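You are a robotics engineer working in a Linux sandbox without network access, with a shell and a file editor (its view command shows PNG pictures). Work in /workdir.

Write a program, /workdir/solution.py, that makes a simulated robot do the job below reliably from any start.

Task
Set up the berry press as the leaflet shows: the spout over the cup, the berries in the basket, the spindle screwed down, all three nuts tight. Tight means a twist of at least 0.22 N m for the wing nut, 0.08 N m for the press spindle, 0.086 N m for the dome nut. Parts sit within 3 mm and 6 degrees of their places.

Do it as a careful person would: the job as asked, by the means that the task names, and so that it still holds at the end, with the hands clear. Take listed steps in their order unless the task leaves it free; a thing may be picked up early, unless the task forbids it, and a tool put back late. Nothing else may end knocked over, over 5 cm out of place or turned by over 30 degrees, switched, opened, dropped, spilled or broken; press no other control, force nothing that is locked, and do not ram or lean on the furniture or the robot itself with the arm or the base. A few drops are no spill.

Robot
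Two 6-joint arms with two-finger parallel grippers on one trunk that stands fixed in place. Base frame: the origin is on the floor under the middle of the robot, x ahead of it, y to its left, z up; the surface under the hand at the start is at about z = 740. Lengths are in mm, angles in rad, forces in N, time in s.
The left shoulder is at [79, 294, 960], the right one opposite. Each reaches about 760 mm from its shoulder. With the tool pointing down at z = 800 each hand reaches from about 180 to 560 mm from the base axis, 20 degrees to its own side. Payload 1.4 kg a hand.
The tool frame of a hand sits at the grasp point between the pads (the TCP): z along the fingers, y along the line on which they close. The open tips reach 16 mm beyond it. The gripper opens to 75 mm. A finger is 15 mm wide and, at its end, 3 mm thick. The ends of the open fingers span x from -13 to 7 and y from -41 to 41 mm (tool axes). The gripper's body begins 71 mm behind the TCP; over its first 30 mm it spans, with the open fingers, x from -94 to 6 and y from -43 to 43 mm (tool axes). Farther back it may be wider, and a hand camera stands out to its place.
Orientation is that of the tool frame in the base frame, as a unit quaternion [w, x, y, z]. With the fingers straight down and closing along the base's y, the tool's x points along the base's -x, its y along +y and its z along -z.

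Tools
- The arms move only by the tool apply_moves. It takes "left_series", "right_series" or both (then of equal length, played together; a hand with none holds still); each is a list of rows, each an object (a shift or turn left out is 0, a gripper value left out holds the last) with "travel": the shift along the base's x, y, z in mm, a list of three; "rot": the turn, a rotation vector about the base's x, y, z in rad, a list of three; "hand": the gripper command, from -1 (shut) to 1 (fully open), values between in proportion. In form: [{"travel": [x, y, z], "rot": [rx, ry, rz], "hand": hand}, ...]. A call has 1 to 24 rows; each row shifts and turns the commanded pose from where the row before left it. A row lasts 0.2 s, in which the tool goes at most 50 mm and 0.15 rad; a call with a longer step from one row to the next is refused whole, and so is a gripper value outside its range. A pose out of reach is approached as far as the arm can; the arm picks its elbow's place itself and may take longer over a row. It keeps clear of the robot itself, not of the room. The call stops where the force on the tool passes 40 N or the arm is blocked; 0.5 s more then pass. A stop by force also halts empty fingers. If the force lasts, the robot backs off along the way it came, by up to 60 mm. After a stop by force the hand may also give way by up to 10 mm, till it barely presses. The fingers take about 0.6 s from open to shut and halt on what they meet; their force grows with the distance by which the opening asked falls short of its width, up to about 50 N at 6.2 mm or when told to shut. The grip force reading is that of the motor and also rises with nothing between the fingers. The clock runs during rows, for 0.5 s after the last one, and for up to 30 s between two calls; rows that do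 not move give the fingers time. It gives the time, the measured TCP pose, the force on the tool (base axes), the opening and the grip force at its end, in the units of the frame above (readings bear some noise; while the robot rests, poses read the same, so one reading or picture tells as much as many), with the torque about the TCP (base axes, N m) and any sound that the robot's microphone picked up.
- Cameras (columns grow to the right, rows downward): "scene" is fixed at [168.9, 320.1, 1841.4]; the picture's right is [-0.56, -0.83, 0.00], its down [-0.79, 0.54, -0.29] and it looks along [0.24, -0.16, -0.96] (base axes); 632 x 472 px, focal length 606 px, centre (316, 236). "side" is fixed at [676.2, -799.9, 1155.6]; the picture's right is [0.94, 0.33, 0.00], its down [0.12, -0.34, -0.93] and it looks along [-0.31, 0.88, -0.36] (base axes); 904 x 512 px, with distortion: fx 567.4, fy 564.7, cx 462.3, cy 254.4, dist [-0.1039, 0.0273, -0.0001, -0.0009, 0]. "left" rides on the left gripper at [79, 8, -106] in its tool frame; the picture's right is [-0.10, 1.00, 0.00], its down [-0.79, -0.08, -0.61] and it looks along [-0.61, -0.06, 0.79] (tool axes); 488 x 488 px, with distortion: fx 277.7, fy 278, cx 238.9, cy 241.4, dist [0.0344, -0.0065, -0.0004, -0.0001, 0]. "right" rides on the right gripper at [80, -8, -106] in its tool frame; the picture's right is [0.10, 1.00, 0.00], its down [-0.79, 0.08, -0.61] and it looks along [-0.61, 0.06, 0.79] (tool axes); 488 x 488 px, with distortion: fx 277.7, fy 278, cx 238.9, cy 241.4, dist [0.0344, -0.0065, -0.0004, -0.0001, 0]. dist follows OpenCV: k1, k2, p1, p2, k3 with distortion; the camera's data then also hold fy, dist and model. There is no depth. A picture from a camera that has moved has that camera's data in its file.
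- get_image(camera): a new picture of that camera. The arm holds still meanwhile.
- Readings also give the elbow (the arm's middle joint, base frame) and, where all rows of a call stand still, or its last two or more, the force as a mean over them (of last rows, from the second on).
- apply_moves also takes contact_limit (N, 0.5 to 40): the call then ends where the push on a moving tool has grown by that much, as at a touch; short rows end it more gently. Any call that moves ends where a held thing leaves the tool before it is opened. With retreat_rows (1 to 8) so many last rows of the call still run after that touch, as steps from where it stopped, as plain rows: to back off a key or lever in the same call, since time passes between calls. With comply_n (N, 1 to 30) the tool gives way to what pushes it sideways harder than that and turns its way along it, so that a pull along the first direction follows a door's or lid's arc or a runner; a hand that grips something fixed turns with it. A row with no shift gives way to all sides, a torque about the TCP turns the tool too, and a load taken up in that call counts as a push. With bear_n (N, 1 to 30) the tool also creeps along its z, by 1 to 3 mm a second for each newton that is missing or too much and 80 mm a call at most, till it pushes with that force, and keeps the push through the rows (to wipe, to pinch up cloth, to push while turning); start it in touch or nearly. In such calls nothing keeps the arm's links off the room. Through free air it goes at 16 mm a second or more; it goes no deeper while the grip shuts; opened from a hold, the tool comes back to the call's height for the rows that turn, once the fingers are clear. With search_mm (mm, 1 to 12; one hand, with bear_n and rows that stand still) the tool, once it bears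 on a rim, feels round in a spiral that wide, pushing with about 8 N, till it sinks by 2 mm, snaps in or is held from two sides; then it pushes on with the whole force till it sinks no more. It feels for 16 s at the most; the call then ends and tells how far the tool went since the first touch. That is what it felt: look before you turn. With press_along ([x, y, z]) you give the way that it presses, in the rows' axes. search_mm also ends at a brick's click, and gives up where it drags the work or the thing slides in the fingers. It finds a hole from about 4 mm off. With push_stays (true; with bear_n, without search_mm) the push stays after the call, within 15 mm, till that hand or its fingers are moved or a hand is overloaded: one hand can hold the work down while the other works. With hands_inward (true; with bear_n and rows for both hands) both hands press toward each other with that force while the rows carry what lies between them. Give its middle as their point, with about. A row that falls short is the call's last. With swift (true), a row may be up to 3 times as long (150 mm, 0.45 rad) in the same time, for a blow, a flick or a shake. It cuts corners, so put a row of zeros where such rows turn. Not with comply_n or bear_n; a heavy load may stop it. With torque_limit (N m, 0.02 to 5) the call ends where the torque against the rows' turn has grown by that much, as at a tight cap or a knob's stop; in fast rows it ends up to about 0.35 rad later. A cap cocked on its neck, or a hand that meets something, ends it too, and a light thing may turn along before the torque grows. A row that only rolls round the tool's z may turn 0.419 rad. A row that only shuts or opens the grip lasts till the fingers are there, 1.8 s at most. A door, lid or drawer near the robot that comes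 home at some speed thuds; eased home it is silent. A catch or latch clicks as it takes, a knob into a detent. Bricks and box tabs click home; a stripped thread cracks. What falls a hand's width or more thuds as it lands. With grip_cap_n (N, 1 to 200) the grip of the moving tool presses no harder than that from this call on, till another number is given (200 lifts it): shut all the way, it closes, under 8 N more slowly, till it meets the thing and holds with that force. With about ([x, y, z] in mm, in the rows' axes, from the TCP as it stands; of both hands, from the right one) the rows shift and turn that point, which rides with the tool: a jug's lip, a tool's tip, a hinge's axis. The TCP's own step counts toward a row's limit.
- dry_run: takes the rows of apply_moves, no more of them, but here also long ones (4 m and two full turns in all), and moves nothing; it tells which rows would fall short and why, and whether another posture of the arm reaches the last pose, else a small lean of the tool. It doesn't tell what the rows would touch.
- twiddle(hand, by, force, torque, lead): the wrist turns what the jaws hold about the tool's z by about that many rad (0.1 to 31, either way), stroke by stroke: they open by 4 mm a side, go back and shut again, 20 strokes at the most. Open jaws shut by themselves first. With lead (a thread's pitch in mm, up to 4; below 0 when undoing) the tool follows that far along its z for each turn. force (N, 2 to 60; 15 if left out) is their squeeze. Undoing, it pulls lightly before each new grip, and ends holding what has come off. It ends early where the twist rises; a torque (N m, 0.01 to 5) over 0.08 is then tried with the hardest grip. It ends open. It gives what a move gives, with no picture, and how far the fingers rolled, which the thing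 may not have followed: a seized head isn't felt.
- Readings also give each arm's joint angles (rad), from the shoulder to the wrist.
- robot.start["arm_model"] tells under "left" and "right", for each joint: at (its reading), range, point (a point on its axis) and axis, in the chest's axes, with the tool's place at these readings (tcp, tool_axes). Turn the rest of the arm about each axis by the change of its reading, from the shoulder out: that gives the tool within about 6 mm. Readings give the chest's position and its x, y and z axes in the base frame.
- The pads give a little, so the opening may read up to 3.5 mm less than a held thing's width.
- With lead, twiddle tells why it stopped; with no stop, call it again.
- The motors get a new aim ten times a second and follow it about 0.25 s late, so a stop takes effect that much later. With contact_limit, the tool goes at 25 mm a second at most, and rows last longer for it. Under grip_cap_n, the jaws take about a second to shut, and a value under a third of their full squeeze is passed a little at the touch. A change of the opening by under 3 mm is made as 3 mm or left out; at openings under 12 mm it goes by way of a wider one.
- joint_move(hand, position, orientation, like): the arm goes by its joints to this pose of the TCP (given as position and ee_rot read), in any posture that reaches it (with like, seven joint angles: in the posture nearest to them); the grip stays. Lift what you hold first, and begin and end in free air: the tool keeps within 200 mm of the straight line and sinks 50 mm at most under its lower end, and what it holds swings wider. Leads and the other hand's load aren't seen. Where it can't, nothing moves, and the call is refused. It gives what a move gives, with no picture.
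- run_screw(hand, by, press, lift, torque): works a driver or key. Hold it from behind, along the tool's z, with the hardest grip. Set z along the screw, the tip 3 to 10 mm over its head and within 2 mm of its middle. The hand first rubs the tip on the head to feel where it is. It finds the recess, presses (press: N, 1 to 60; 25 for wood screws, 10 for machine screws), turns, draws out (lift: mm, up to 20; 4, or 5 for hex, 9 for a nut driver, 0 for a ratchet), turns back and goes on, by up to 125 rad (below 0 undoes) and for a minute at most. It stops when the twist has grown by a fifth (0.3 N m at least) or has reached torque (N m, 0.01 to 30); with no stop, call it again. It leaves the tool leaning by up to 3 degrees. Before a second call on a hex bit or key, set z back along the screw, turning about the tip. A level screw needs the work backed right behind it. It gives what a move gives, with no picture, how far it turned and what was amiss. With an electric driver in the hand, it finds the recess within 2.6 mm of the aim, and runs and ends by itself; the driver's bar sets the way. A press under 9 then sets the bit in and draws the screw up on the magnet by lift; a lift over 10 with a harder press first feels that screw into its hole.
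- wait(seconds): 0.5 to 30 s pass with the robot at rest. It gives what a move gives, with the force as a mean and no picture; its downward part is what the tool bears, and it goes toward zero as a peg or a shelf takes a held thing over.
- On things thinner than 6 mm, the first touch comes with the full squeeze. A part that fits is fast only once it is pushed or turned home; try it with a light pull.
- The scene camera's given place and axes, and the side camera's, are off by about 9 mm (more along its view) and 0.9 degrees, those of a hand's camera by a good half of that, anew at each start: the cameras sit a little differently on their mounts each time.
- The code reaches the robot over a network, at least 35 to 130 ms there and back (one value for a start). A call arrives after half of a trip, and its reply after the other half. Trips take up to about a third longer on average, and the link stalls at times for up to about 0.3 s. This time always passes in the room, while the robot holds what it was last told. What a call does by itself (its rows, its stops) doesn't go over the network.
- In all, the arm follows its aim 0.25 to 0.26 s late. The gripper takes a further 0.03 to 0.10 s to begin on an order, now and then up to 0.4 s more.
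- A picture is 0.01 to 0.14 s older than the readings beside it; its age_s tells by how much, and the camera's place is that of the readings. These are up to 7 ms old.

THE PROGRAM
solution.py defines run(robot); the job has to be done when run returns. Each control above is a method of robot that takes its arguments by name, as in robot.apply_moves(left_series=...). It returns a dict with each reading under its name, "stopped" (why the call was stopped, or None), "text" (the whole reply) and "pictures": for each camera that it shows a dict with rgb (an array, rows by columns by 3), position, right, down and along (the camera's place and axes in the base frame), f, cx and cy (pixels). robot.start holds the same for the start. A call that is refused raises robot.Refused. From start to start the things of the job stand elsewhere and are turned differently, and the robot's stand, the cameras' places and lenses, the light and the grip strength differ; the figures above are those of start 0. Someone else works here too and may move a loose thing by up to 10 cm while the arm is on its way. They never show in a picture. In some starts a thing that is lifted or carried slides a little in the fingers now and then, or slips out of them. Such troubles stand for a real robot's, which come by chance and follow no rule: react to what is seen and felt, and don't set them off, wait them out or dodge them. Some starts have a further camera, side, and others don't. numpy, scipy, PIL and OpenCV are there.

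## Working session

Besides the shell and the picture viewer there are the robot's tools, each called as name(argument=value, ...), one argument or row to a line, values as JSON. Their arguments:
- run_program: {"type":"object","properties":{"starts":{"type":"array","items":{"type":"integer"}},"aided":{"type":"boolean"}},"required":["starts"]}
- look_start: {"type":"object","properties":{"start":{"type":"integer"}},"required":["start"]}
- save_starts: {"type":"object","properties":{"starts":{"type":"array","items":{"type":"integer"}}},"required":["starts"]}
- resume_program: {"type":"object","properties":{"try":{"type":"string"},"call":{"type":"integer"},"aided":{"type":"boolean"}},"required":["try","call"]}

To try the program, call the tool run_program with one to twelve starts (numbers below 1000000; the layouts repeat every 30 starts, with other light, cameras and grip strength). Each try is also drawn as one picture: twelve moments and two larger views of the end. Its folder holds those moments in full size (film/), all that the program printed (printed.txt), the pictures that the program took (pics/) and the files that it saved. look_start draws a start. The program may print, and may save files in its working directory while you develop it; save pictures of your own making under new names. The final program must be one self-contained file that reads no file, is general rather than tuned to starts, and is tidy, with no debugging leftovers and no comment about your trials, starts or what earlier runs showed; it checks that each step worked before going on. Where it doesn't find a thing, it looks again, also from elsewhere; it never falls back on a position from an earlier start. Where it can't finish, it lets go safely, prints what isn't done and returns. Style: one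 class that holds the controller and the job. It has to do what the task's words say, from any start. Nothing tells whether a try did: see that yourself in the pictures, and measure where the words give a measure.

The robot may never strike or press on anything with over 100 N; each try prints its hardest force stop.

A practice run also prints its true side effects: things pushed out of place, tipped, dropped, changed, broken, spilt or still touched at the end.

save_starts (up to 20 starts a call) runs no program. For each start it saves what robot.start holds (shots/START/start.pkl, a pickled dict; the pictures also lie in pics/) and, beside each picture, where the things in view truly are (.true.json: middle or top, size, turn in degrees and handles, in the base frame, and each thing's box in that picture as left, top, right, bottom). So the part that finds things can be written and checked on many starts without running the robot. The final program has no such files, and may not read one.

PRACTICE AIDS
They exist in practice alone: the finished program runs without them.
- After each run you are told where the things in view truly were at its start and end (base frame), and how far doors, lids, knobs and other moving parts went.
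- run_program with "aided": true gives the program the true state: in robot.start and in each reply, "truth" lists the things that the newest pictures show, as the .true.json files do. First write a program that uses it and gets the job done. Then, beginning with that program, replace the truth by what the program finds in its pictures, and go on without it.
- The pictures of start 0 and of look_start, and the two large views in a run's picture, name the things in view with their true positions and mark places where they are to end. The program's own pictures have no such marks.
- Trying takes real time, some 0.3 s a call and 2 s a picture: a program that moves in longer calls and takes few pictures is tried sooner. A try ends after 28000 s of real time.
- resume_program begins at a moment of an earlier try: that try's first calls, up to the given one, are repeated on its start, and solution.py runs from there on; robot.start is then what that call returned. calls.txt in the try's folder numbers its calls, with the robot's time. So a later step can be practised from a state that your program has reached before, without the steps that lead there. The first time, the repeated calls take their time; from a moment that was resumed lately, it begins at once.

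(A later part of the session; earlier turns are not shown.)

```bash
cd /workdir && cat src/p5_control.py
```

```text
# ---------------------------------------------------------------- the job

RELAY_COST = 9
SEARCH = [(0, 0), (2.5, 0), (-2.5, 0), (0, 2.2), (0, -2.2), (0, 0), (2.5, 2.2), (-2.5, -2.2), (2.5, -2.2), (-2.5, 2.2), (5, 0), (-5, 0)]

# The leaflet's steps: the part that each one sits on, its place from there, and how high above that it enters.
SEATS = {
    "cup": (None, (0, RING_Y, 12), 3.5),
    "pan": (None, (0, 0, PLATTER), 6.3),
    "disc": ("pan", (0, 0, 4), 6.8),
    "basket": ("disc", (0, 0, 0), 9.2),
    "berries": ("basket", (0, 0, 9.2), 58),
    "plate": ("basket", (0, 0, 50.5), 16.5),
    "yoke": (None, (0, 0, SHOULDER), POST_TOP - SHOULDER),
    "wing 1": (None, (-POST_X, 0, SHOULDER + 15.5), 12.4),
    "wing 2": (None, (POST_X, 0, SHOULDER + 15.5), 12.4),
    "spindle": ("yoke", (0, 0, -12), 32.2),
    "handle": ("spindle", (0, 0, 56.1), 17.9),
    "dome": ("spindle", (0, 0, 66.1), 7.9),
}
ORDER = list(SEATS)

# A part's way in one hand: the tool's pose on it at the start, then the poses of part and tool at the end.
Leg = namedtuple("Leg", "cost arm grip grasp place tool last")


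class Trouble(Exception):
    """A step did not go as it should."""


class BerryPress:
    def __init__(self, robot):
        self.robot = robot
        self.left, self.right = self.arms = Arm("left", slice(0, 10)), Arm("right", slice(10, 20))
        names = ["frame", "holder", "leaflet", *ORDER]
        self.parts = {name: Part(name, slice(20 + 3 * i, 23 + 3 * i)) for i, name in enumerate(names)}
        self.frame = self.parts["frame"]
        self.covariance = np.diag(np.concatenate([ERROR_SPREAD, ERROR_SPREAD, np.ones(3 * len(names))]) ** 2)
        self.reply = None
        self.read(robot.start)
        for arm in self.arms:
            arm.command = arm.forward(arm.q)

    # ------------------------------------------------------------ controls

    def read(self, reply):
        self.reply = reply
        for arm in self.arms:
            w, *v = unit(np.array(reply[arm.name + "_ee_rot"], float))
            R = rot_exp(2 * np.arctan2(norm(v), w) * unit(np.array(v)))
            arm.q = arm.inverse(pose(R, reply[arm.name + "_position"]))
            arm.gap = reply[arm.name + "_finger_gap"]
        return reply

    def force(self, arm):
        return np.array(self.reply[arm.name + "_contact_force"], float)

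    def send(self, arm, commands, gaps=None, **options):
        """Commands a series of readings, a row for each. Returns why it stopped, if it did."""
        rows, last = [], arm.command
        for i, q in enumerate(commands):
            T = arm.forward(np.clip(q, JOINT_LOW - (0, 0, 0.03, 0, 0, 0), JOINT_HIGH))
            step = offset(T, last)
            n = int(max(norm(step[:3]) / 49, norm(step[3:]) / (0.44 if options.get("swift") else 0.148))) + 1
            row = {"travel": (step[:3] / n).tolist(), "rot": (step[3:] / n).tolist()}
            if gaps is not None and gaps[i] is not None:
                row["hand"] = float(np.clip(gaps[i] / 37.5 - 1, -1, 1))
            rows += [row] * n
            last = T
        for i in range(0, len(rows), 24):
            arm.calls += 1
            if self.read(self.robot.apply_moves(**{arm.name + "_series": rows[i:i + 24]}, **options))["stopped"]:
                arm.command = arm.forward(arm.q)
                return self.reply["stopped"]
        arm.command = last
        return None

    def resync(self, arm):
        """The robot's commanded pose creeps from call to call; this sets it to what it is meant to be."""
        v = rot_log(arm.command[:3, :3])
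        turn = [float(np.cos(norm(v) / 2)), *(np.sin(norm(v) / 2) * unit(v)).tolist()]
        try:
            self.read(self.robot.joint_move(hand=arm.name, position=arm.command[:3, 3].tolist(), orientation=turn,
                                            like=self.reply[arm.name + "_joint angles"]))
            arm.calls = 0
        except self.robot.Refused:
            pass

    def commands(self, arm, path, force=0):
        """The commands that lead the joints through these readings against friction and the load's weight."""
        force = force + UP * (arm.load.weight if arm.load else 0)
        commands, ways, path = [], np.zeros(6), np.array([arm.q, *path])
        for i, q in enumerate(path[1:]):
            ahead = path[i + 1:] - path[i]
            far = np.abs(ahead) > 0.003
            ways = np.where(far.any(0), np.sign(ahead[far.argmax(0), range(6)]), ways)
            commands.append(q + ways * arm.friction(q) + arm.push(q, force))
        return commands

    def follow(self, arm, path, gap=None, force=0, **options):
        """Leads the joints through a series of readings; a stop on the way is trouble."""
        stopped = self.send(arm, self.commands(arm, path, force), [gap] * len(path), **options)
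        if stopped:
            raise Trouble("the %s arm was stopped: %s" % (arm.name, stopped))

    @staticmethod
    def straight(arm, start, end, pace):
        """Readings along a straight line, about pace mm apart and closer toward the end."""
        step = offset(end, start)
        n = int(max(norm(step[:3]) / pace, norm(step[3:]) / 0.12)) + 1
        shares = [*np.arange(1, n) / n, 1 - 0.45 / n, 1 - 0.15 / n, 1] if norm(step[:3]) > 5 * n else np.arange(1, n + 1) / n
        return [arm.solve(nudged(start, step * share)) for share in shares]

    def slide(self, arm, T, pace=15.0, **options):
        self.follow(arm, self.straight(arm, arm.tool(), T, pace), **options)

    def land(self, arm, T, lead=(), tolerance=2.0):
        """Follows the readings in lead, then comes down on the pose T; again if it ends too high or aside."""
        target = T
        for _ in range(3):
            self.follow(arm, [*lead, *(arm.solve(shifted(target, h * UP)) for h in (8, 4, 1.5, 0))])
            miss = offset(T, arm.tool())[:3]
            print("   land", miss)
            if np.abs(miss).max() < tolerance:
                break
            target, lead = shifted(target, 0.6 * miss), [arm.solve(shifted(T, 9 * UP))]
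        return miss

    def fingers(self, arm, gap, squeeze=200):
        self.send(arm, [arm.q, arm.q], [None, gap], grip_cap_n=squeeze)

    # ------------------------------------------------------------ where things are

    def pose_of(self, part):
        for arm in self.arms:
            if arm.load is part:
                return arm.tool() @ arm.load_pose
        if part.seat is not None:
            return self.pose_of(self.frame) @ part.seat
        return None if part.spot is None else flat(*part.spot) @ part.rest

    def standing(self, but=()):
        """The parts with known places that are in no hand."""
        return [part for part in self.parts.values()
                if (part.spot is not None or part.seat is not None) and part not in but]

    def unsettle(self, part, spread, turn):
        """Forgets what is known of a part's spot, but for this much."""
        self.covariance[part.slot] = self.covariance[:, part.slot] = 0
        self.covariance[part.slot, part.slot] = np.diag([spread, spread, turn]) ** 2

    def look(self, arm):
        view = View(self.robot.get_image(camera=arm.name)["pictures"][arm.name], arm.tool() @ arm.mount)
        view.blockers = [(finger_solids(arm.gap, 1.2) + [RAIL], arm.tool())]
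        return view

    def screens(self, view, part, T):
        """The other parts that may hide this one."""
        eye = view.T[:3, 3]
        found = []
        for other in self.standing([part]) + [arm.load for arm in self.arms if arm.load not in (None, part)]:
            place = self.pose_of(other)
            ray, to = T[:3, 3] - eye, place[:3, 3] - eye
            if norm(to - ray * np.clip(to @ ray / (ray @ ray), 0, 1)) < part.size + other.size:
                found.append((other.solids, place))
        return found

    def fit_mount(self, arm, pictures):
        """Finds where the camera sits on the hand from the fingers in (picture, opening) pairs."""
        nominal = arm.mount
        prior = np.diag(1 / np.array([4, 4, 4, 0.005, 0.005, 0.005]) ** 2)
        views = [(View(picture), finger_solids(gap)) for picture, gap in pictures]
        for spread in (12, 9, 6, 4, 3, 2, 1.5, 1, 1):
            rows = []
            for view, solids in views:
                view.T = arm.mount
                points, pixels, normals, weights = view.samples(solids, pose())
                distance, clear = view.nearest_edges(pixels, normals, spread)
                G = np.stack([((pixels - view.project(points + 0.01 * e)) * normals).sum(1) * 100 for e in np.eye(3)], 1)
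                rows.append(np.column_stack([G, np.cross(points - arm.mount[:3, 3], G), distance, weights * clear]))
            rows = np.vstack(rows)
            J, distance, x = rows[:, :6], rows[:, 6], np.zeros(6)
            for _ in range(4):
                trust = rows[:, 7] / (1 + (2 * (distance - J @ x) / spread) ** 2) ** 1.5 * 1.3 / spread ** 2
                x = np.linalg.solve(J.T * trust @ J + prior, J.T * trust @ distance - prior @ offset(arm.mount, nominal))
            arm.mount = nudged(arm.mount, x)
        return (rows[:, 7] * (np.abs(distance - J @ x) < 0.7)).sum() / rows[:, 7].sum()

    def expect(self, arm, part):
        """How a part's seeming pose depends on what is unknown, and the covariance of that pose."""
        p = self.pose_of(part)[:3, 3]
        J = arm.jacobian(arm.q, p)
        H = np.zeros((6, len(self.covariance)))
        H[:, arm.slot] = -np.hstack([J, J[:, 1:5] * arm.levers(arm.q)])
        H[:, part.slot] = np.transpose([np.eye(6)[0], np.eye(6)[1], [part.spot[1] - p[1], p[0] - part.spot[0], 0, 0, 0, 1]])
        return H, H @ self.covariance @ H.T + J * PLAY ** 2 @ J.T + np.diag([0.3] * 3 + [0.003] * 3) ** 2

    def sight(self, arm, view, part, enough=0.35):
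        """Fits a part on the table to a hand's picture, and learns from it about the part and the arm.

        Returns where the part is for this hand, or None where it isn't seen as expected.
        """
        mean = self.pose_of(part)
        H, S = self.expect(arm, part)
        others = self.screens(view, part, mean)
        radius = np.clip(2.5 * np.sqrt(max(S[0, 0], S[1, 1])), 4, 45)
        turn = 0 if part.yaws > 4 else min(2.5 * np.sqrt(S[5, 5]), PI)
        step = min(3 / part.size, 0.2) * (1 + turn)
        poses = [flat(*part.spot + (0, 0, k * step)) @ part.rest for k in np.arange(-(turn // step), turn // step + 1)]
        heights = np.array([-1.5, 0, 1.5]) * np.sqrt(S[2, 2]) if S[2, 2] > 9 else [0]
        found = view.search(part.solids, poses, disc_of_shifts(radius, max(1.0, radius / 22), heights), others)
        if not found:
            return None
        spreads = (6, 4, 3, 2, 1.5, 1, 1) if S[3, 3] + S[4, 4] > 0.02 ** 2 and part.size > 60 else (3, 2, 1.5, 1.2, 1, 1)
        T, left, share = view.fit(part.solids, found[0][1], mean, S, others, spreads)
        x = offset(T, mean)
        self.note(view, part, T, others, share, x, x @ inv(S) @ x)
        if share < enough or x @ inv(S) @ x > 30:
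            return None
        gain = self.covariance @ H.T @ inv(S)
        self.covariance -= gain @ (S - left) @ gain.T
        change, before = gain @ x, arm.tool()
        for each in self.arms:
            each.errors += change[each.slot]
        for each in self.parts.values():
            if each.spot is not None:
                each.spot += change[each.slot]
        shift = arm.tool() @ inv(before)
        view.T = shift @ view.T
        view.blockers = [(solids, shift @ place) for solids, place in view.blockers]
        return shift @ T

    def refit(self, view, part, mean, spread, lean, turn, axes=np.eye(3)):
        """Fits a part that is near the pose mean. Returns its pose, and the share of its edges found."""
        others = self.screens(view, part, mean)
        covariance = np.diag([0, 0, 0, lean, lean, turn]) ** 2.0
        covariance[:3, :3] = axes * np.square(spread) @ axes.T
        shifts = disc_of_shifts(2.5, 0.25) * spread @ axes.T
        step = 2 / part.size
        poses = [mean @ pose(rot_z(k * step)) for k in np.arange(-(2 * turn // step), 2 * turn // step + 1)]
        found = view.search(part.solids, poses, shifts, others)
        if not found:
            return mean, 0.0
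        T, _, share = view.fit(part.solids, found[0][1], mean, covariance, others)
        self.note(view, part, T, others, share, offset(T, mean), 0)
        return T, share

    def note(self, *_):
        pass
```

```bash
cd /workdir && cat src/p6_plan.py
```

```text
    # ------------------------------------------------------------ keeping clear

    def clearance(self, balls, but=(), extra=()):
        """How far each ball (x, y, z, r) is from the table and from the things on it."""
        points, radii = balls[:, :3], balls[:, 3]
        beyond = np.abs(points) - STAND
        stand = norm(np.maximum(beyond, 0), axis=1) + np.minimum(beyond.max(1), 0)
        gaps = np.minimum(np.minimum(points[:, 2] - TABLE, stand) - radii, 60)
        for part, T in [(part, self.pose_of(part)) for part in self.standing(but)] + list(extra):
            near = norm(points - T[:3, 3], axis=1) - radii < part.size + 40
            if near.any():
                local = apply(inv(T), points[near])
                gaps[near] = np.min([gaps[near], *[solid.distance(local) - radii[near] for solid in part.solids]], 0)
        return gaps

    def room(self, arm, path, gap, but=(), load=True):
        """For each reading of a path, how far the arm, its hand and its load are from anything."""
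        hand = hand_balls(gap)
        if arm.load and load:
            cloud = apply(arm.load_pose, arm.load.cloud)
            hand = np.vstack([hand, np.column_stack([cloud, np.ones(len(cloud))])])
        balls = []
        for q in path:
            T, links = arm.chain(q + arm.error(q))
            balls.append(np.vstack([moved_balls(T, hand), links]))
        return self.clearance(np.vstack(balls), but).reshape(len(path), -1).min(1)

    @staticmethod
    def raised(arm, T, z):
        """Readings with the tool at height z above T, leant out or drawn back as far as it takes."""
        T = shifted(T, (z - T[2, 3]) * UP)
        outward, aside, _ = rot_z(arm.bearing(T[:3, 3])).T
        choices = sorted(((lean, back) for lean in range(0, 50, 4) for back in range(0, 200, 15)),
                         key=lambda c: 3 * c[0] + c[1])
        poses = np.array([shifted(turned(T, T[:3, 3], -aside * lean * DEG), -back * outward) for lean, back in choices])
        slack = arm.slack(poses)
        return arm.solve(poses[np.argmax(np.minimum(slack, 0.03))])

    def route(self, arm, goal, gap):
        """Corner readings of a clear way to the pose goal: up, across and down again."""
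        start, end = arm.tool(), arm.solve(goal)
        hang = 16 if arm.load is None else max(16, *(start[2, 3] - apply(start @ arm.load_pose, arm.load.cloud)[:, 2]))
        low, top = TABLE + 85 + hang, max(start[2, 3], goal[2, 3])
        near = norm(offset(goal, start)[:3]) < 70
        best = -1e3, None
        for z in [None] * bool(near) + [*np.arange(max(low, top), max(top + 90, TABLE + 250 + hang), 20)]:
            legs = [[] if z is None else [self.raised(arm, T, h) for h in np.arange(z, T[2, 3] + 8, -30)]
                    for T in (start, goal)]
            corners = np.array([arm.q, *legs[0][::-1], *legs[1], end])
            path, way = self.resample(arm, corners, 10, 0.1)
            room = self.room(arm, path, gap)
            wanted = np.minimum(18, np.minimum(0.7 * room[0] + 0.2 * way, 0.7 * room[-1] + 0.2 * (way[-1] - way)) - 1)
            if (room >= wanted).all():
                return corners
            best = max(best, ((room - wanted).min(), corners), key=lambda item: item[0])
        if best[0] < -10:
            raise Trouble("no clear way for the %s arm" % arm.name)
        return best[1]

    @staticmethod
    def resample(arm, corners, mm, rad, ease=False):
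        """Readings along the corners, at most so far apart, and the way in mm to each."""
        points = np.array([arm.forward(q)[:3, 3] for q in corners])
        turns = np.abs(np.diff(corners, axis=0)) * (2.2, 2.2, 2, 1.3, 1.3, 1)
        marks = np.append(0, np.cumsum(np.maximum(norm(np.diff(points, axis=0), axis=1) / mm, turns.max(1) / rad) + 1e-6))
        n = int(marks[-1]) + 1
        ticks = np.arange(n + 1.0)
        if ease:
            ticks = np.unique(np.clip([0.35, *np.arange(1, n - 0.9), n - 0.9, n - 0.4, n - 0.12, n], 0.35, n))
        ticks *= marks[-1] / n
        return np.stack([np.interp(ticks, marks, joint) for joint in corners.T], 1), ticks * mm

    def travel(self, arm, goal, gap=None):
        """Takes the tool to the pose goal on a clear way, and sets the opening once it is under way."""
        corners = self.route(arm, goal, max(gap or 0, arm.gap))
        path = list(self.resample(arm, corners, 42, 0.3, ease=True)[0])
        gaps = [None if i < min(2, len(path) - 1) else gap for i in range(len(path))]
        stopped = self.send(arm, self.commands(arm, path), gaps, swift=True)
        if stopped:
            raise Trouble("the %s arm was stopped: %s" % (arm.name, stopped))
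        if arm.calls > 5:
            self.resync(arm)

    def home(self, arm):
        return pose(aim(50 * DEG * arm.side, 5 * DEG), (205, 470 * arm.side, 995))

    def make_way(self, arm):
        """Parks the other arm."""
        other = self.right if arm is self.left else self.left
        if norm(offset(other.tool(), self.home(other))[:3]) > 30:
            self.travel(other, self.home(other))

    # ------------------------------------------------------------ choosing holds

    @staticmethod
    def hold_costs(arm, grip, poses, rise):
        """The cost of each hold (grasp, turn) on a part at these poses; infinite where it is out of reach."""
        tools = np.asarray(poses)[..., None, None, :, :] @ grip.grasps
        slack = np.minimum(arm.slack(tools), arm.slack(shifted(tools, rise * UP)))
        lowest = (tools[..., 2, :3] @ BODY[:, :3].T + tools[..., 2, 3:] - BODY[:, 3]).min(-1)
        able = (slack > 0.03) & (np.abs(tools[..., 2, 1]) < 0.15) & (lowest > TABLE + 1.5)
        lean = np.arctan2(-tools[..., 2, 0], -tools[..., 2, 2])
        cost = ((lean - 8 * DEG) / (30 * DEG)) ** 2 + 0.15 / np.maximum(slack, 0.03) + 0.1 * arm.solve(tools)[..., 5] ** 2
        return np.where(able, cost, np.inf)

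    def clear_hold(self, arm, part, T, grasps, costs, rise, gap):
        """The cheapest of the grasps that touches nothing else, as (cost, tool pose), or None."""
        best = None
        for turn in np.argsort(costs):
            if not np.isfinite(costs[turn]) or best and costs[turn] > best[0]:
                break
            tool = T @ grasps[turn]
            balls = np.vstack([moved_balls(tool, hand_balls(gap)), arm.chain(arm.inverse(tool))[1]])
            balls = np.vstack([balls + (0, 0, z, 0) for z in np.linspace(0, rise, int(rise / 25) + 2)])
            high = balls[:, 2] - balls[:, 3] > tool[2, 3] - 4
            gaps = self.clearance(balls, [part])
            if gaps.min() > -1.5 and gaps[high].min() > 3:
                option = costs[turn] + 12 / min(gaps[high].min(), 24), tool
                best = option if best is None or option[0] < best[0] else best
        return best

    def clear_holds(self, arm, part, grip, poses, rise, gap):
        """For each grasp its least cost at any of the poses, and the (part's pose, tool's pose) of that."""
        costs = self.hold_costs(arm, grip, poses, rise)
        least, holds = np.full(len(grip.grasps), np.inf), {}
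        for k, grasps in enumerate(grip.grasps):
            for i in np.argsort(costs[:, k].min(1)):
                if costs[i, k].min() < least[k]:
                    option = self.clear_hold(arm, part, poses[i], grasps, costs[i, k], rise, gap)
                    if option and option[0] < least[k]:
                        least[k], holds[k] = option[0], (poses[i], option[1])
        return least, holds

    def free_spots(self, part, keep_out=()):
        """Poses at which a part may be put down on the table, and a cost for each."""
        grid = np.array([(x, y) for x in range(200, 640, 30) for y in range(-480, 481, 30)], float)
        taken = [other.footprint(self.pose_of(other)) for other in self.standing([part])] + list(keep_out)
        poses, costs = [], []
        for yaw in np.arange(0, 2 * PI / part.yaws - 1e-6, 30 * DEG):
            corners = part.footprint(pose(rot_z(yaw)) @ part.rest)
            ring = np.vstack([corners[::len(corners) // 12 + 1], np.linspace(corners[0], corners[len(corners) // 2], 7)])
            points = grid[:, None] + ring
            free = np.min([outside(outline, points).min(1) for outline in taken], 0)
            for i in np.flatnonzero((free > 18) & (outside(self.area, points).max(1) < -5)):
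                poses.append(flat(*grid[i], yaw) @ part.rest)
                costs.append(60 / min(free[i], 70) + norm(grid[i] - part.spot[:2]) / 400)
        some = np.argsort(costs)[::len(costs) * part.grip.grasps[..., 0, 0].size // 150000 + 1]
        return np.array(poses)[some], np.array(costs)[some]

    def plan_carry(self, part, ends, keep_out=()):
        """The first leg of the cheapest way to an end, by way of the table where need be.

        ends gives for each arm the cost and the hold of each grasp at the end of the way.
        """
        here = self.pose_of(part)

        def takes_with(grip):
            return {arm: self.clear_holds(arm, part, grip, [here], part.lift(grip), grip.open) for arm in self.arms}

        def spot_costs_with(grip):
            return np.array([self.hold_costs(arm, grip, spots, part.lift(grip)) for arm in self.arms])

        takes = takes_with(part.grip)
        legs = [Leg(takes[arm][0][k] + ends[arm][0][k], arm, part.grip, inv(here) @ takes[arm][1][k][1], *ends[arm][1][k], True)
                for arm in self.arms for k in takes[arm][1] if k in ends[arm][1]]
        if min([leg.cost for leg in legs], default=np.inf) > RELAY_COST:
            spots, spot_costs = self.free_spots(part, keep_out)
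            costs = spot_costs_with(part.grip)
            onward = np.array([ends[arm][0] for arm in self.arms])[:, None]
            for _ in range(3):
                rest = (costs.min(3) + onward).min((0, 2)) + spot_costs + RELAY_COST
                onward = np.minimum(onward, (costs.min(3) + rest[:, None]).min(1, keepdims=True))
            for grip in part.grips:
                if grip is not part.grip:
                    if any(leg.grip is part.grip for leg in legs):
                        break
                    takes, costs = takes_with(grip), spot_costs_with(grip)
                totals = np.array([takes[arm][0] for arm in self.arms])[:, None] + costs.min(3) + rest[:, None]
                for i, spot, k in zip(*np.unravel_index(np.argsort(totals, None)[:150], totals.shape)):
                    arm = self.arms[i]
                    option = np.isfinite(totals[i, spot, k]) and self.clear_hold(
                        arm, part, spots[spot], grip.grasps[k], costs[i, spot, k], part.lift(grip), grip.open)
                    if option:
                        legs.append(Leg(totals[i, spot, k], arm, grip, inv(here) @ takes[arm][1][k][1], spots[spot], option[1], False))
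                        break
        if not legs:
            raise Trouble("no hand can carry the " + part.name)
        return min(legs, key=lambda leg: leg.cost)
```

```bash
cd /workdir && cat src/p7_handle.py src/p8_screw.py
```

```text
    # ------------------------------------------------------------ taking and putting down

    def take(self, arm, part, grip, grasp):
        """Takes a part from the table; grasp is the tool's pose in the part's frame."""
        lift = part.lift(grip) * UP
        self.make_way(arm)
        for _ in range(3):
            self.travel(arm, shifted(self.pose_of(part) @ grasp, lift), grip.open)
            self.unsettle(part, 10, 0.15)
            T = self.sight(arm, self.look(arm), part, 0.2 if part.kind == 'berries' else 0.35)
            if T is None:
                raise Trouble("the %s is not where it was" % part.name)
            miss = offset(shifted(T @ grasp, lift), arm.tool())
            if norm(miss[:2]) < 12 and norm(miss[3:]) < 0.2:
                break
        ray = unit(T[:3, 3] - (arm.tool() @ arm.mount)[:3, 3])
        lead = self.straight(arm, arm.tool(), shifted(T @ grasp, 0.6 * lift), 15)
        lead += [arm.solve(shifted(T @ grasp, h * UP)) for h in np.arange(0.6 * lift[2] - 8, 14, -8)]
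        if grip.grounded:
            self.peck(arm, T @ grasp, 8, lead)
            error = self.depth_error(ray, arm.tool()[2, 3] - (T @ grasp)[2, 3], 3)
            T = shifted(T, error)
            print("   touch", error)
            if norm(offset(arm.tool(), T @ grasp)[:2]) > 2:
                self.peck(arm, T @ grasp)
        else:
            self.land(arm, T @ grasp, lead, 2.5)
        print("   at grasp", show(offset(arm.tool(), T @ grasp)))
        self.fingers(arm, 0, grip.squeeze)
        print("   gap", arm.gap, show(offset(arm.tool(), T @ grasp)), self.force(arm))
        if not grip.width - 5 < arm.gap < grip.width + 4 or arm.gap < 0.8:
            self.fingers(arm, grip.open)
            self.slide(arm, shifted(arm.tool(), lift))
            raise Trouble("the fingers missed the " + part.name)
        held = inv(arm.tool()) @ T
        arm.load, arm.grip, part.spot = part, grip, None
        arm.load_pose = shifted(held, (0, -(held @ grasp)[1, 3], 0))
        self.slide(arm, shifted(arm.tool(), 0.5 * lift))

    def feel_load(self, arm, view):
        """Finds from a picture how the load sits between the fingers."""
        part, tool = arm.load, arm.tool()
        across = unit(tool[:3, 1] * (1, 1, 0))
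        axes = np.transpose([np.cross(across, UP), across, UP])
        turn = 0.02 if part.turns < 24 else 0.001
        T, share = self.refit(view, part, tool @ arm.load_pose, (2, 0.7, 0.6 if arm.grip.grounded else 1.2), 0.02, turn, axes)
        arm.load_pose = inv(tool) @ T
        return share

    def let_go(self, arm, spare, rise):
        """Opens the fingers and lifts the hand off. Returns the pose at which the part was left."""
        part, T = arm.load, self.pose_of(arm.load)
        arm.load = None
        self.fingers(arm, min(arm.grip.width + spare, 75))
        self.slide(arm, shifted(arm.tool(), rise * UP))
        return T

    def put_down(self, arm, T, tool):
        """Sets the load on the table at the pose T, with the tool at about this pose."""
        part = arm.load
        self.travel(arm, shifted(tool, 18 * UP))
        self.feel_load(arm, self.look(arm))
        now = self.pose_of(part)
        spot = np.array([*T[:2, 3], yaw_of(now @ inv(part.rest))])
        spot[:2] = (T @ inv(part.rest))[:2, 3]
        goal = flat(*spot) @ part.rest @ inv(arm.load_pose)
        self.slide(arm, shifted(goal, -4 * UP), 6)
        print("   put", show(offset(arm.tool(), goal)), self.force(arm))
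        left = self.let_go(arm, arm.grip.spare, part.lift(arm.grip)) @ inv(part.rest)
        part.spot = np.array([*left[:2, 3], yaw_of(left)])
        self.unsettle(part, 5, 0.1)

    # ------------------------------------------------------------ fitting

    def seat_for(self, part):
        """Where in the frame a part is to end, and how far above that it first meets what takes it."""
        below, p, entry = SEATS[part.name]
        return pose(p=np.add(p, self.parts[below].seat[:3, 3] if below else 0)), entry

    def fetch(self, part):
        """Takes a part, by way of the table where need be, and returns the arm and the part's goal in the frame."""
        seat, entry = self.seat_for(part)
        low = entry - {"berries": 24, "wing": 3, "spindle": 3, "dome": 3}.get(part.kind, entry)
        free = part.kind == "wing"
        for _ in range(5):
            frame = self.pose_of(self.frame)
            yaws = np.arange(0, 2 * PI / part.turns - 1e-6, 15 * DEG) if free else [0]
            poses = [frame @ seat @ pose(rot_z(yaw), low * UP) for yaw in yaws]
            ends = {arm: self.clear_holds(arm, part, part.grip, poses, entry - low + 15, part.grip.width + 9) for arm in self.arms}
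            _, arm, grip, grasp, T, tool, last = self.plan_carry(part, ends)
            print("PLAN", part.name, arm.name, "last" if last else T[:3, 3], "lean %.0f" % (np.arctan2(-tool[2, 0], -tool[2, 2]) / DEG), arm.solve(tool), self.robot.t)
            try:
                self.take(arm, part, grip, grasp)
            except Trouble as trouble:
                print(trouble)
                self.find_again(part)
                continue
            if last:
                return arm, shifted(inv(frame) @ tool @ inv(grasp), -low * UP), entry
            self.put_down(arm, T, tool)
        raise Trouble("the %s could not be brought to the frame" % part.name)

    def look_at_press(self, arm, *names):
        """Finds the frame in a new picture, and these parts on it. Returns the view and the frame's pose."""
        view = self.look(arm)
        frame = self.sight(arm, view, self.frame, 0.25)
        frame = self.pose_of(self.frame) if frame is None else frame
        for part in (self.parts[name] for name in names if name):
            T, share = self.refit(view, part, frame @ part.seat, (1.2, 1.2, 0.5), 0.005, 0.01 if part.turns < 24 else 0.001)
            if share > 0.3:
                part.seat[:2, 3] = (inv(frame) @ T)[:2, 3]
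        return view, frame

    def line_up(self, arm, goal, height):
        """Hovers with the load this high over its seat, turned like goal. Returns the tool's pose for the seat."""
        part = arm.load
        tool = self.pose_of(self.frame) @ goal @ inv(arm.load_pose)
        self.travel(arm, shifted(tool, height * UP))
        for _ in range(3):
            view, frame = self.look_at_press(arm, SEATS[part.name][0])
            self.feel_load(arm, view)
            tool = frame @ pose(goal[:3, :3], self.seat_for(part)[0][:3, 3]) @ inv(arm.load_pose)
            miss = offset(shifted(tool, height * UP), arm.tool())
            print("   line up", show(miss))
            if norm(miss[:2]) < 4 and norm(miss[3:]) < 0.035 and abs(miss[2]) < 6:
                break
            self.follow(arm, [arm.solve(shifted(tool, (height + h) * UP)) for h in (7, 4, 1.5, 0)])
        return tool

    def peck(self, arm, rim, depth=5, lead=()):
        """Comes straight down from a little above the pose rim, and bears lightly on what is there."""
        now = arm.tool()
        if now[2, 3] < rim[2, 3] + 6:
            self.follow(arm, [arm.solve(shifted(now, (rim[2, 3] - now[2, 3] + h) * UP)) for h in (3, 9)])
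            self.resync(arm)
        self.follow(arm, [*lead, *(arm.solve(shifted(rim, h * UP)) for h in (11, 7, 4, 1.5, -0.5, -0.6 * depth, -depth))])

    @staticmethod
    def depth_error(ray, height, doubt):
        """How far off a thing is that was felt this much higher than seen, given the doubt about its depth along ray."""
        height, spread = np.clip(height, -7, 7), doubt ** 2 * ray[2] * ray
        return np.append(spread[:2] * height / (spread[2] + 0.7), height)

    def wiggle(self, arm, radius, force, rock):
        """Presses the load down while it circles and rocks a little."""
        T, centre, path = arm.tool(), self.pose_of(arm.load)[:3, 3], []
        for k in range(1, 18):
            u = min(k / 8, (17 - k) / 3, 1) * rot_z(k * 2 * PI / 6.5)[:, 0]
            path.append(arm.solve(shifted(turned(T, centre, rock * u), radius * u)))
        self.follow(arm, path, force=-force * UP)

    def work_in(self, arm, tool, entry):
        """Feels for the rim, then feels the load into what takes it. Returns the tool's pose for the seat."""
        ray = unit(self.pose_of(arm.load)[:3, 3] - (arm.tool() @ arm.mount)[:3, 3])
        ahead = unit(ray * (1, 1, 0))
        aside = np.cross(UP, ahead)
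        self.peck(arm, shifted(tool, entry * UP + 5.5 * aside), 8)
        error = self.depth_error(ray, arm.tool()[2, 3] - tool[2, 3] - entry, 3 if arm.load.kind in ("wing", "dome") else 1.2)
        print("   rim", error)
        tool = shifted(tool, error)
        for a, b in SEARCH:
            self.peck(arm, shifted(tool, entry * UP + a * ahead + b * aside))
            x = offset(arm.tool(), tool)
            self.wiggle(arm, 3, 3, 1.5 * DEG)
            print("   work in", a, b, show(x)[:3], show(offset(arm.tool(), tool)), "entry", entry, self.force(arm))
            if arm.tool()[2, 3] < tool[2, 3] + entry - min(0.4 * entry, 2.4):
                return tool
        raise Trouble("the %s does not go in" % arm.load.name)

    def sink(self, arm, tool, low):
        """Lowers the load till it is this high over its seat or goes no farther. Returns its height."""
        for _ in range(4):
            before = arm.tool()[2, 3] - tool[2, 3]
            if before < low + 0.5:
                break
            self.slide(arm, shifted(arm.tool(), (low - before - 3) * UP), 6)
            x = offset(arm.tool(), tool)
            if arm.tool()[2, 3] - tool[2, 3] > low + 0.5:
                self.wiggle(arm, 1.5, 3, 1.5 * DEG)
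            print("   sink", show(x)[:3], show(offset(arm.tool(), tool)), self.force(arm))
            if arm.tool()[2, 3] - tool[2, 3] > before - 1:
                break
        return arm.tool()[2, 3] - tool[2, 3]

    # ------------------------------------------------------------ screwing

    def twist(self, arm):
        return self.reply[arm.name + "_moment"][2]

    @staticmethod
    def arc(arm, T, centre, start, end, drop=0.0, step=0.14):
        """Readings that turn the pose T about the upright through centre, from one angle to another."""
        n = int(abs(end - start) / step) + 1
        return [arm.solve(shifted(turned(T, centre, (start + (end - start) * k) * UP), -drop * k * UP))
                for k in np.arange(1, n + 1) / n]

    def swing(self, arm, part, T, centre):
        """The longest run of angles, as (low, high), through which the hand at T can turn about centre."""
        angles = np.arange(-240, 241, 5) * DEG + wrap(arm.bearing(centre) - yaw_of(T) - PI)
        angles = angles[24:-24]
        tools = np.array([turned(T, centre, a * UP) for a in angles])
        able = np.minimum(arm.slack(tools), arm.slack(shifted(tools, 10 * UP))) > 0.035
        if able.any():
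            able[able] = self.room(arm, arm.solve(tools[able]), part.grip.width + 20, [part], False) > 0
        runs = [run for run in np.split(np.arange(len(able)), np.flatnonzero(np.diff(able)) + 1) if able[run[0]]]
        return tuple(angles[max(runs, key=len)[[0, -1]]]) if runs else (0, 0)

    def screwing_hold(self, part, T, arms):
        """The arm and the hold that turn a part at T farthest in a stroke, and the angles of that stroke."""
        options, thread = [], THREADS[part.kind]
        for arm in arms:
            for lean in np.array([15, 10, 20, 5, 26, 0, 33]) * DEG:
                tool = T @ pinch(np.array([0, 0, thread.grip]), 0, lean, 3)
                low, high = self.swing(arm, part, tool, T[:3, 3])
                options.append((min(high - low, 205 * DEG) - abs(lean - 15 * DEG), arm, tool, low, high))
        return max(options, key=lambda option: option[0])[1:]

    def tighten(self, arm, part, T, centre, start, end, push):
        """Turns the gripped part from one angle toward another. Returns the angle reached, and whether it's tight."""
        thread, angle = THREADS[part.kind], start
        wanted = 1.4 * thread.tight + 0.16
        while angle > end + 0.03:
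            path = self.arc(arm, T, centre, angle, end)[:24]
            stopped = self.send(arm, self.commands(arm, path, -push * UP), torque_limit=0.05 + 0.5 * thread.tight)
            angle = (start + end) / 2 + wrap(yaw_of(arm.tool()) - yaw_of(T) - (start + end) / 2)
            print("   stroke %.0f %.0f" % (angle / DEG, end / DEG), self.twist(arm), stopped and stopped[:70], self.pose_of(self.frame)[2, 3], arm.tool()[2, 3] - T[2, 3])
            if not stopped and self.twist(arm) < 0.17:
                return end, False
            for step in range(14):
                self.send(arm, self.commands(arm, self.arc(arm, T, centre, angle, angle - 0.05, 0, 0.03), -push * UP))
                angle -= 0.05
                print("      step", self.twist(arm))
                if self.twist(arm) > wanted:
                    return angle, True
                if angle < end - 0.1 or step > 1 and self.twist(arm) < 0.13:
                    break
        return angle, False

    def screw_down(self, part, height, arms):
        """Turns a part that sits on its thread, stroke by stroke, till it is tight."""
        thread, grip = THREADS[part.kind], part.grip
        place = self.pose_of(part)
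        arm, hold, low, high = self.screwing_hold(part, place, arms)
        print("SCREW", part.name, arm.name, "lean %.0f" % (lean_of(hold) / DEG - 180), low / DEG, high / DEG)
        centre, wide, angle = place[:3, 3], {"wing": 50}.get(part.kind, grip.width + 14), None
        if part.kind == "wing":
            low = (low + high - PI) / 2
        self.make_way(arm)
        sunk = yaw = 0.0
        for stroke in range(int((height + 6) / thread.pitch * 2 * PI / min(high - low, PI)) + 4):
            start = high - (high - yaw) % PI if part.kind == "wing" else high
            T = shifted(hold, -min(sunk, height) * UP)
            if angle is None:
                self.travel(arm, shifted(turned(T, centre, start * UP), 14 * UP), wide)
                back = []
            else:
                back = self.arc(arm, shifted(T, 3 * UP), centre, angle, start, 0, 0.14)
            self.land(arm, turned(T, centre, start * UP), back)
            self.fingers(arm, 0)
            print("   regrip", arm.gap, self.robot.t)
            end = low if start > low + 0.3 else max(start - 0.3, low - 0.3)
            angle, tight = self.tighten(arm, part, T, centre, start, end, 2 * (stroke < 2))
            sunk += (start - angle) / (2 * PI) * thread.pitch
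            yaw = angle
            self.fingers(arm, wide)
            if arm.calls > 8:
                self.resync(arm)
            if tight:
                part.seat = shifted(part.seat @ pose(rot_z(yaw)), -min(sunk, height) * UP)
                self.slide(arm, shifted(arm.tool(), 35 * UP))
                return
        raise Trouble("the %s does not get tight" % part.name)

    def pull_test(self, arm):
        """Whether the load stays put under a light pull."""
        T = arm.tool()
        self.follow(arm, [arm.q] * 3, force=7 * UP)
        rise = arm.tool()[2, 3] - T[2, 3]
        self.follow(arm, [arm.solve(T)] * 3)
        print("   pull", rise)
        return rise < 4.5

    def engage(self, arm, part, tool, entry):
        """Sets the load on its thread and turns it till it has taken. Returns its height over its seat."""
        thread = THREADS[part.kind]
        tool = self.work_in(arm, tool, entry)
        T, centre = arm.tool(), self.pose_of(part)[:3, 3]
        low, high = self.swing(arm, part, T, centre)
        print('swing', low / DEG, high / DEG, 'h', offset(T, tool)[2])
        end = max(low, -1.2)
        self.follow(arm, self.arc(arm, T, centre, 0, end), force=-2 * UP)
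        if not self.pull_test(arm):
            raise Trouble('the %s has not taken' % part.name)
        height = thread.start + end / (2 * PI) * thread.pitch
        print('height', offset(arm.tool(), tool)[2], height)
        part.seat = pose(rot_z(yaw_of(inv(self.pose_of(self.frame)) @ self.pose_of(part))), self.seat_for(part)[0][:3, 3] + height * UP)
        return height
```

```bash
cd /workdir && cat dev/hooks.py dev/t_a.py dev/t_b.py dev/t_drag2.py dev/build.py dev/ovs.py tmp/dry.py tmp/lay.py
```

```text
import sys, pickle, time, os
np.set_printoptions(precision=2, suppress=True, linewidth=200)
sys.stdout = open('out.txt', 'w', buffering=1)
NAMES = {'berry press frame': 'frame', 'enamel juice cup': 'cup', 'spouted juice pan': 'pan', 'grooved drain disc': 'disc',
         'perforated press basket': 'basket', 'muslin berry parcel': 'berries', 'pressing plate': 'plate', 'press yoke': 'yoke',
         'cross handle': 'handle', 'wing nut': 'wing', 'press spindle': 'spindle', 'dome nut': 'dome', 'spindle holder': 'holder', 'leaflet': 'leaflet'}
def truth_spots(things):
    out = {}
    for t in things:
        k = NAMES.get(t['name'], t['name']); c = np.array(t['centre']); R = rot_z(t['yaw'] * DEG)
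        if k == 'wing': k = 'wing 2' if 'wing 1' in out else 'wing 1'
        p = c + R @ [0, {'frame': 34, 'pan': 16}.get(k, 0), 0]
        out[k] = np.array([p[0], p[1], (t['yaw'] - 90 * (k == 'spindle')) * DEG])
    return out
class Counting:
    def __init__(s, robot): s.r = robot; s.n = 0; s.start = robot.start; s.Refused = robot.Refused; s.log = []; s.truth = robot.start.get('truth'); s.t = 0
    def __getattr__(s, k):
        f = getattr(s.r, k)
        def g(**kw):
            r = f(**kw); s.n += 1
            if 'truth' in r and r['truth']: s.truth = r['truth']
            s.t = r.get('time_s', s.t)
            if r.get('stopped'): print('   !! call', s.n, k, 'stopped:', r['stopped'])
            snd = [l for l in r.get('text', '').split('\n') if 'sound' in l or 'heard' in l]
            if snd: print('   !! call', s.n, snd)
            return r
        return g
def overlay(view, items, name, sc=2):
    im = cv2.resize(view.rgb[:, :, ::-1], None, fx=sc, fy=sc, interpolation=cv2.INTER_CUBIC)
    for px, col in zip(items, [(0, 255, 0), (255, 255, 0), (255, 0, 255), (0, 255, 255)] * 5):
        for u, v in px:
            cv2.circle(im, (int(((u + .5) * sc - .5) * 16), int(((v + .5) * sc - .5) * 16)), 9, col, -1, cv2.LINE_AA, 4)
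    os.makedirs('ov', exist_ok=True); cv2.imwrite('ov/%s.jpg' % name, im, [1, 88])
def show(x): return np.r_[x[:3], np.array(x[3:]) / DEG].round(2)
def _note(j, view, part, T, others, share, x, chi):
    if not hasattr(view, 'tag'): view.tag = '%04d' % j.robot.n; view.items = []
    view.items.append(view.samples(part.solids, T, others)[1]); overlay(view, view.items, view.tag)
    print('   see', view.tag, part.name, 'share %.2f chi %.1f' % (share, chi), show(x))
    os.makedirs('fits', exist_ok=True)
    with open('fits/%s.pkl' % view.tag, 'ab') as f:
        pickle.dump(dict(part=part.name, T=T, cam=view.T, share=share, tools=[(a.name, a.tool(), a.gap, a.load and a.load.name) for a in j.arms],
                         others={p.name: j.pose_of(p) for p in j.parts.values()}, seated=[p.name for p in j.parts.values() if p.seat is not None]), f)
BerryPress.note = _note
def save_state(j, name, **extra):
    d = {k: v for k, v in vars(j).items() if k not in ('robot', 'reply', 'parts', 'arms', 'left', 'right', 'frame')}
    parts = {k: {a: v for a, v in vars(p).items() if a not in ('solids', 'grip', 'grips', 'cloud', 'grasps', 'size', 'points')} for k, p in j.parts.items()}
    class P(pickle.Pickler):
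        def persistent_id(s, o): return o.name if isinstance(o, (Arm, Part)) else [(p.name, p.grips.index(o)) for p in j.parts.values() if o in p.grips][0] if isinstance(o, Grip) else None
    os.makedirs('ck', exist_ok=True)
    with open('ck/%s.pkl' % name, 'wb') as f: P(f).dump((d, [dict(vars(a)) for a in j.arms], parts, extra, j.robot.n))
    print('CHECKPOINT', name, 'call', j.robot.n, 't', j.robot.t)
def load_state(j, run, name):
    import glob
    class U(pickle.Unpickler):
        def persistent_load(s, k): return j.parts[k[0]].grips[k[1]] if isinstance(k, tuple) else j.left if k == 'left' else j.right if k == 'right' else j.parts[k]
    d, arms, parts, extra, n = U(open(sorted(glob.glob('/workdir/runs/%s*/ck/%s.pkl' % (run, name)))[0], 'rb')).load()
    vars(j).update(d); j.robot.n = n
    for a, v in zip(j.arms, arms): vars(a).update(v)
    for k, v in parts.items(): vars(j.parts[k]).update({a: b for a, b in v.items() if a != 'grip'})
    return extra
def true_of(j, *names, cam='scene'):
    j.robot.get_image(camera=cam)
    for t in j.robot.truth:
        if NAMES.get(t['name']) in names: print('   TRUE', {k: v for k, v in t.items() if k not in ('box', 'size')})
def aided_start(j):
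    things = list(j.robot.start['truth'])
    for k, s in truth_spots(things).items():
        p = j.parts[k]; p.spot = s + np.r_[np.random.normal(0, 4, 2), 0]; j.unsettle(p, 8, 0.04 if k == 'frame' else 1.3 if k == 'spindle' else 0.1)
    j.area = np.vstack([p.footprint(j.pose_of(p)) for p in j.standing()])
    for arm in j.arms:
        pics = [(j.robot.start['pictures'][arm.name], 75)]; m = arm.mount
        j.fingers(arm, 30); pics.append((j.robot.get_image(camera=arm.name)['pictures'][arm.name], 30)); j.fingers(arm, 75)
        print('mount', j.fit_mount(arm, pics), show(offset(arm.mount, m)))
def _find_again(j, part):
    for a in j.arms: j.travel(a, j.home(a))
    j.robot.get_image(camera='scene')
    c = [s for k, s in truth_spots(j.robot.truth).items() if k.split()[0] == part.kind]
    if c: part.spot = min(c, key=lambda s: norm(s[:2] - part.spot[:2])); print('   MOVED', part.name, part.spot)
    j.unsettle(part, 8, 0.1)
if not hasattr(BerryPress, 'find_again'): BerryPress.find_again = _find_again

def tr(j, arm, name):
    j.robot.get_image(camera=arm.name)
    P = j.pose_of(j.parts[name])
    print('      believed', P[:3, 3], 'lean %.1f' % (lean_of(P) / DEG), [(t['centre'], t['yaw'], t['tilt'], t['foot_top_z']) for t in j.robot.truth if NAMES.get(t['name']) == name.split()[0]])
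def calibrate(j):
    F = j.frame
    for arm in j.arms:
        j.make_way(arm); p = j.pose_of(F)[:3, 3]; b = arm.bearing(p)
        for r, t, h in ((60, 15, 0), (90, 15, 45), (90, 15, -45)):
            d = min(arm.distance(p) - r, 390)
            T = pose(aim(b + h * DEG, t * DEG), arm.base + d * rot_z(b)[:, 0] + 15 * UP)
            if arm.slack(T) < 0.02: print('no reach'); continue
            j.travel(arm, T); j.sight(arm, j.look(arm), F)
        print(arm.errors / DEG, F.spot)
def run(robot):
    robot = Counting(robot); j = BerryPress(robot); aided_start(j); F = j.frame
    calibrate(j)
    save_state(j, 'cal')
    for name in ORDER[:8]:
        part = j.parts[name]
        arm, goal, entry = j.fetch(part)
        tool = j.line_up(arm, goal, entry + 11)
        save_state(j, name, goal=goal, entry=entry, tool=tool, arm=arm)
        if name == 'wing 1': break
        j.work_in(arm, tool, entry, {'cup': 0.5}.get(name, 4))
        j.sink(arm, tool, entry - 24 if name == 'berries' else 0)
        j.let_go(arm, 9, 45); part.seat = pose(goal[:3, :3], j.seat_for(part)[0][:3, 3]); goal = part.seat
        view, frame = j.look_at_press(arm)
        T, share = j.refit(view, part, frame @ goal, (1.5, 1.5, 2), 0.015, 0.02 if part.grip.turns < 24 else 0.001)
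        print('   SEAT', show(offset(inv(frame) @ T, goal))); true_of(j, name, cam=arm.name)
        save_state(j, name + '_done')
def run(robot):
    robot = Counting(robot); j = BerryPress(robot); e = load_state(j, '036_start3', 'dome')
    arm, goal, entry, tool = e['arm'], e['goal'], e['entry'], e['tool']; j.resync(arm); part = arm.load
    def tru():
        robot.get_image(camera=arm.name); d = {NAMES.get(t['name']): t for t in robot.truth}
        print('   dome', d['dome']['centre'], d['dome']['tilt'], d['dome']['foot_top_z'], 'spindle', d['spindle']['centre'], d['spindle']['foot_top_z'], 'read', show(offset(arm.tool(), tool)), j.force(arm))
        return np.subtract(d['spindle']['centre'], d['dome']['centre']) * (1, 1, 0)
    d = tru(); aimed = shifted(tool, offset(arm.tool(), tool)[:3] * (1, 1, 0) + d)
    for k in range(4):
        j.peck(arm, shifted(aimed, entry * UP), 8); d = tru()
        if norm(d) < 0.5: break
        aimed = shifted(aimed, 0.7 * d)
    j.wiggle(arm, 2, 4, 1.5 * DEG); tru()
    T, centre = arm.tool(), j.pose_of(part)[:3, 3]
    low, high = j.swing(arm, part, T, centre); print('swing', low / DEG, high / DEG, 'h', offset(T, tool)[2]); a = 0
    for b in (-0.2, -0.5, -0.9):
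        j.follow(arm, j.arc(arm, T, centre, a, b), force=-2 * UP); a = b; print(j.twist(arm)); tru()
        if j.pull_test(arm): break
    else: return
    part.seat = pose(rot_z(yaw_of(inv(j.pose_of(j.frame)) @ j.pose_of(part))), j.seat_for(part)[0][:3, 3] + offset(arm.tool(), tool)[2] * UP)
    j.let_go(arm, 20, 30); tr(j, arm, 'dome')
    save_state(j, 'dome_in')
def run(robot):
    robot = Counting(robot); j = BerryPress(robot)
    G = load_state(j, '/workdir/runs/010_start4/state.pkl')['G']; arm = j.left
    def rep(tag):
        q = robot.get_image(camera='scene'); t = [t for t in q['truth'] if 'frame' in t['name']][0]
        print(tag, 'F', j.force(arm), j.reply['left_moment'], 'dev', show(offset(arm.true_pose(), goal)), 'lead', ((arm.inverse(arm.command) - arm.q) * 1000).round(), t['centre'], t['yaw'], t['tilt'], j.reply['stopped'])
    u = unit(np.array([-1, 0.1, 0.])); goal = G = arm.true_pose()
    F = 10 * UP
    def go(goal, F, n=3):
        q = arm.solve(goal); qc = q + arm.push(q, F); q0 = arm.inverse(arm.command)
        return j.send(arm, [arm.forward(q0 + (qc - q0) * (i + 1) / n) for i in range(n)])
    go(goal, F); rep('lift')
    for i in range(16):
        s = min((arm.true_pose() - G)[:3, 3] @ u + 15, 140)
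        goal = shifted(G, s * u)
        if go(goal, F): break
        miss = offset(goal, arm.true_pose())[:3] * (1, 1, 0)
        rep(str(F.round(1)))
        F = F + 0.3 * miss
        if s == 140 and norm(miss) < 4: break
    goal = arm.true_pose(); go(goal, 0 * F); goal = arm.true_pose(); go(goal, 0 * F); rep('rest')
    j.fingers(arm, 45); b = rot_z(arm.bearing(goal[:3, 3]))[:, 0]; j.slide(arm, shifted(arm.true_pose(), -50 * b + 50 * UP)); rep('off')
import glob,sys
src=''.join(open(f).read() for f in sorted(glob.glob('/workdir/src/p*.py')))
open('/workdir/dev/core.py','w').write(src)
if len(sys.argv)>1 and sys.argv[1]=='final':
    open('/workdir/solution.py','w').write(src)
elif len(sys.argv)>1:
    open('/workdir/solution.py','w').write(src+'\n'+open('/workdir/dev/hooks.py').read()+'\n'+open(sys.argv[1]).read())
import sys,cv2,numpy as np,glob
# usage: ovs.py run tags... [crop=y0,y1,x0,x1] [cols=n] [sc=]
a=sys.argv[1:]; o=dict(x.split('=') for x in a if '=' in x); a=[x for x in a if '=' not in x]
run=glob.glob('/workdir/runs/%s*'%a[0])[0]; crop=eval(o.get('crop','0,976,0,976')); cols=int(o.get('cols',2)); sc=float(o.get('sc',1))
ims=[]
for t in a[1:]:
    if t[0]=='r':
        im=cv2.imread(sorted(glob.glob(run+'/pics/%03d_*.png'%int(t[1:])))[0]); im=cv2.resize(im,None,fx=2,fy=2,interpolation=cv2.INTER_CUBIC)
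    else: im=cv2.imread(run+'/ov/%04d.jpg'%int(t))
    im=cv2.resize(im[crop[0]:crop[1],crop[2]:crop[3]],None,fx=sc,fy=sc,interpolation=cv2.INTER_AREA if sc<1 else cv2.INTER_CUBIC)
    cv2.putText(im,t,(5,20),0,0.7,(255,255,255),2); ims.append(im)
while len(ims)%cols: ims.append(np.zeros_like(ims[0]))
cv2.imwrite('/workdir/tmp/a.jpg',np.vstack([np.hstack(ims[i:i+cols]) for i in range(0,len(ims),cols)]),[1,88])
import sys,pickle,time; sys.path.insert(0,'/workdir/dev'); sys.path.insert(0,'/workdir/tmp')
import os; os.makedirs('/workdir/tmp/w',exist_ok=True); os.chdir('/workdir/tmp/w')
out=sys.stdout
exec(open('/workdir/dev/core.py').read()); exec(open('/workdir/dev/hooks.py').read()); sys.stdout=out
from lay import truth
class Fake:
    def __init__(s,st): s.start=pickle.load(open('/workdir/shots/%d/start.pkl'%st,'rb')); s.n=0; s.t=0
def world(st):
    j=BerryPress(Fake(st))
    for k,s in truth_spots(truth(st)).items(): j.parts[k].spot=s
    j.area=np.vstack([p.footprint(j.pose_of(p)) for p in j.standing()])
    return j
import pickle, json, numpy as np, glob, cv2
def truth(st):
    th={}
    for f in sorted(glob.glob(f'/workdir/shots/{st}/pics/*.true.json')):
        for t in json.load(open(f))['things']:
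            th[(t['name'],tuple(t['centre']))]=t
    return list(th.values())
if __name__=='__main__':
  ims=[]
  for st in range(30):
    im=np.full((230,380,3),255,np.uint8)
    P=lambda x,y:(int(190-y*0.23),int(215-x*0.23))
    for sy in (300,-300):
        cv2.circle(im,P(60,sy),3,(0,0,0),-1)
        cv2.circle(im,P(60,sy),int(0.23*560),(200,200,200),1)
    for t in truth(st):
        c=t['centre'];s=t['size'];a=np.radians(t['yaw'])
        if 'press spindle' in t['name']: s=[74,26]
        R=np.array([[np.cos(a),-np.sin(a)],[np.sin(a),np.cos(a)]])
        pts=np.array([P(*(R@np.array([i*s[0]/2,j*s[1]/2])+c[:2])) for i,j in((1,1),(1,-1),(-1,-1),(-1,1))])
        cv2.polylines(im,[pts],True,(0,0,200) if 'frame' in t['name'] else (100,100,100))
        ab={'berry press frame':'F','cross handle':'H','dome nut':'dn','enamel juice cup':'cup','grooved drain disc':'dis','leaflet':'L','muslin berry parcel':'ber','perforated press basket':'bas','press spindle':'sp','press yoke':'Y','pressing plate':'pl','spindle holder':'hol','spouted juice pan':'pan','wing nut':'w'}.get(t['name'],t['name'])
        cv2.putText(im,ab,P(*c[:2]),0,0.35,(200,0,0),1)
        if ab=='F': cv2.line(im,P(*c[:2]),P(*(R@np.array([0,-100])+c[:2])),(0,0,200))
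    cv2.putText(im,str(st),(5,20),0,0.6,(0,0,0),2)
    cv2.rectangle(im,(0,0),(379,229),(0,0,0))
    ims.append(im)
  cv2.imwrite('/workdir/tmp/lay.png',np.vstack([np.hstack(ims[i*5:i*5+5]) for i in range(6)]))
```

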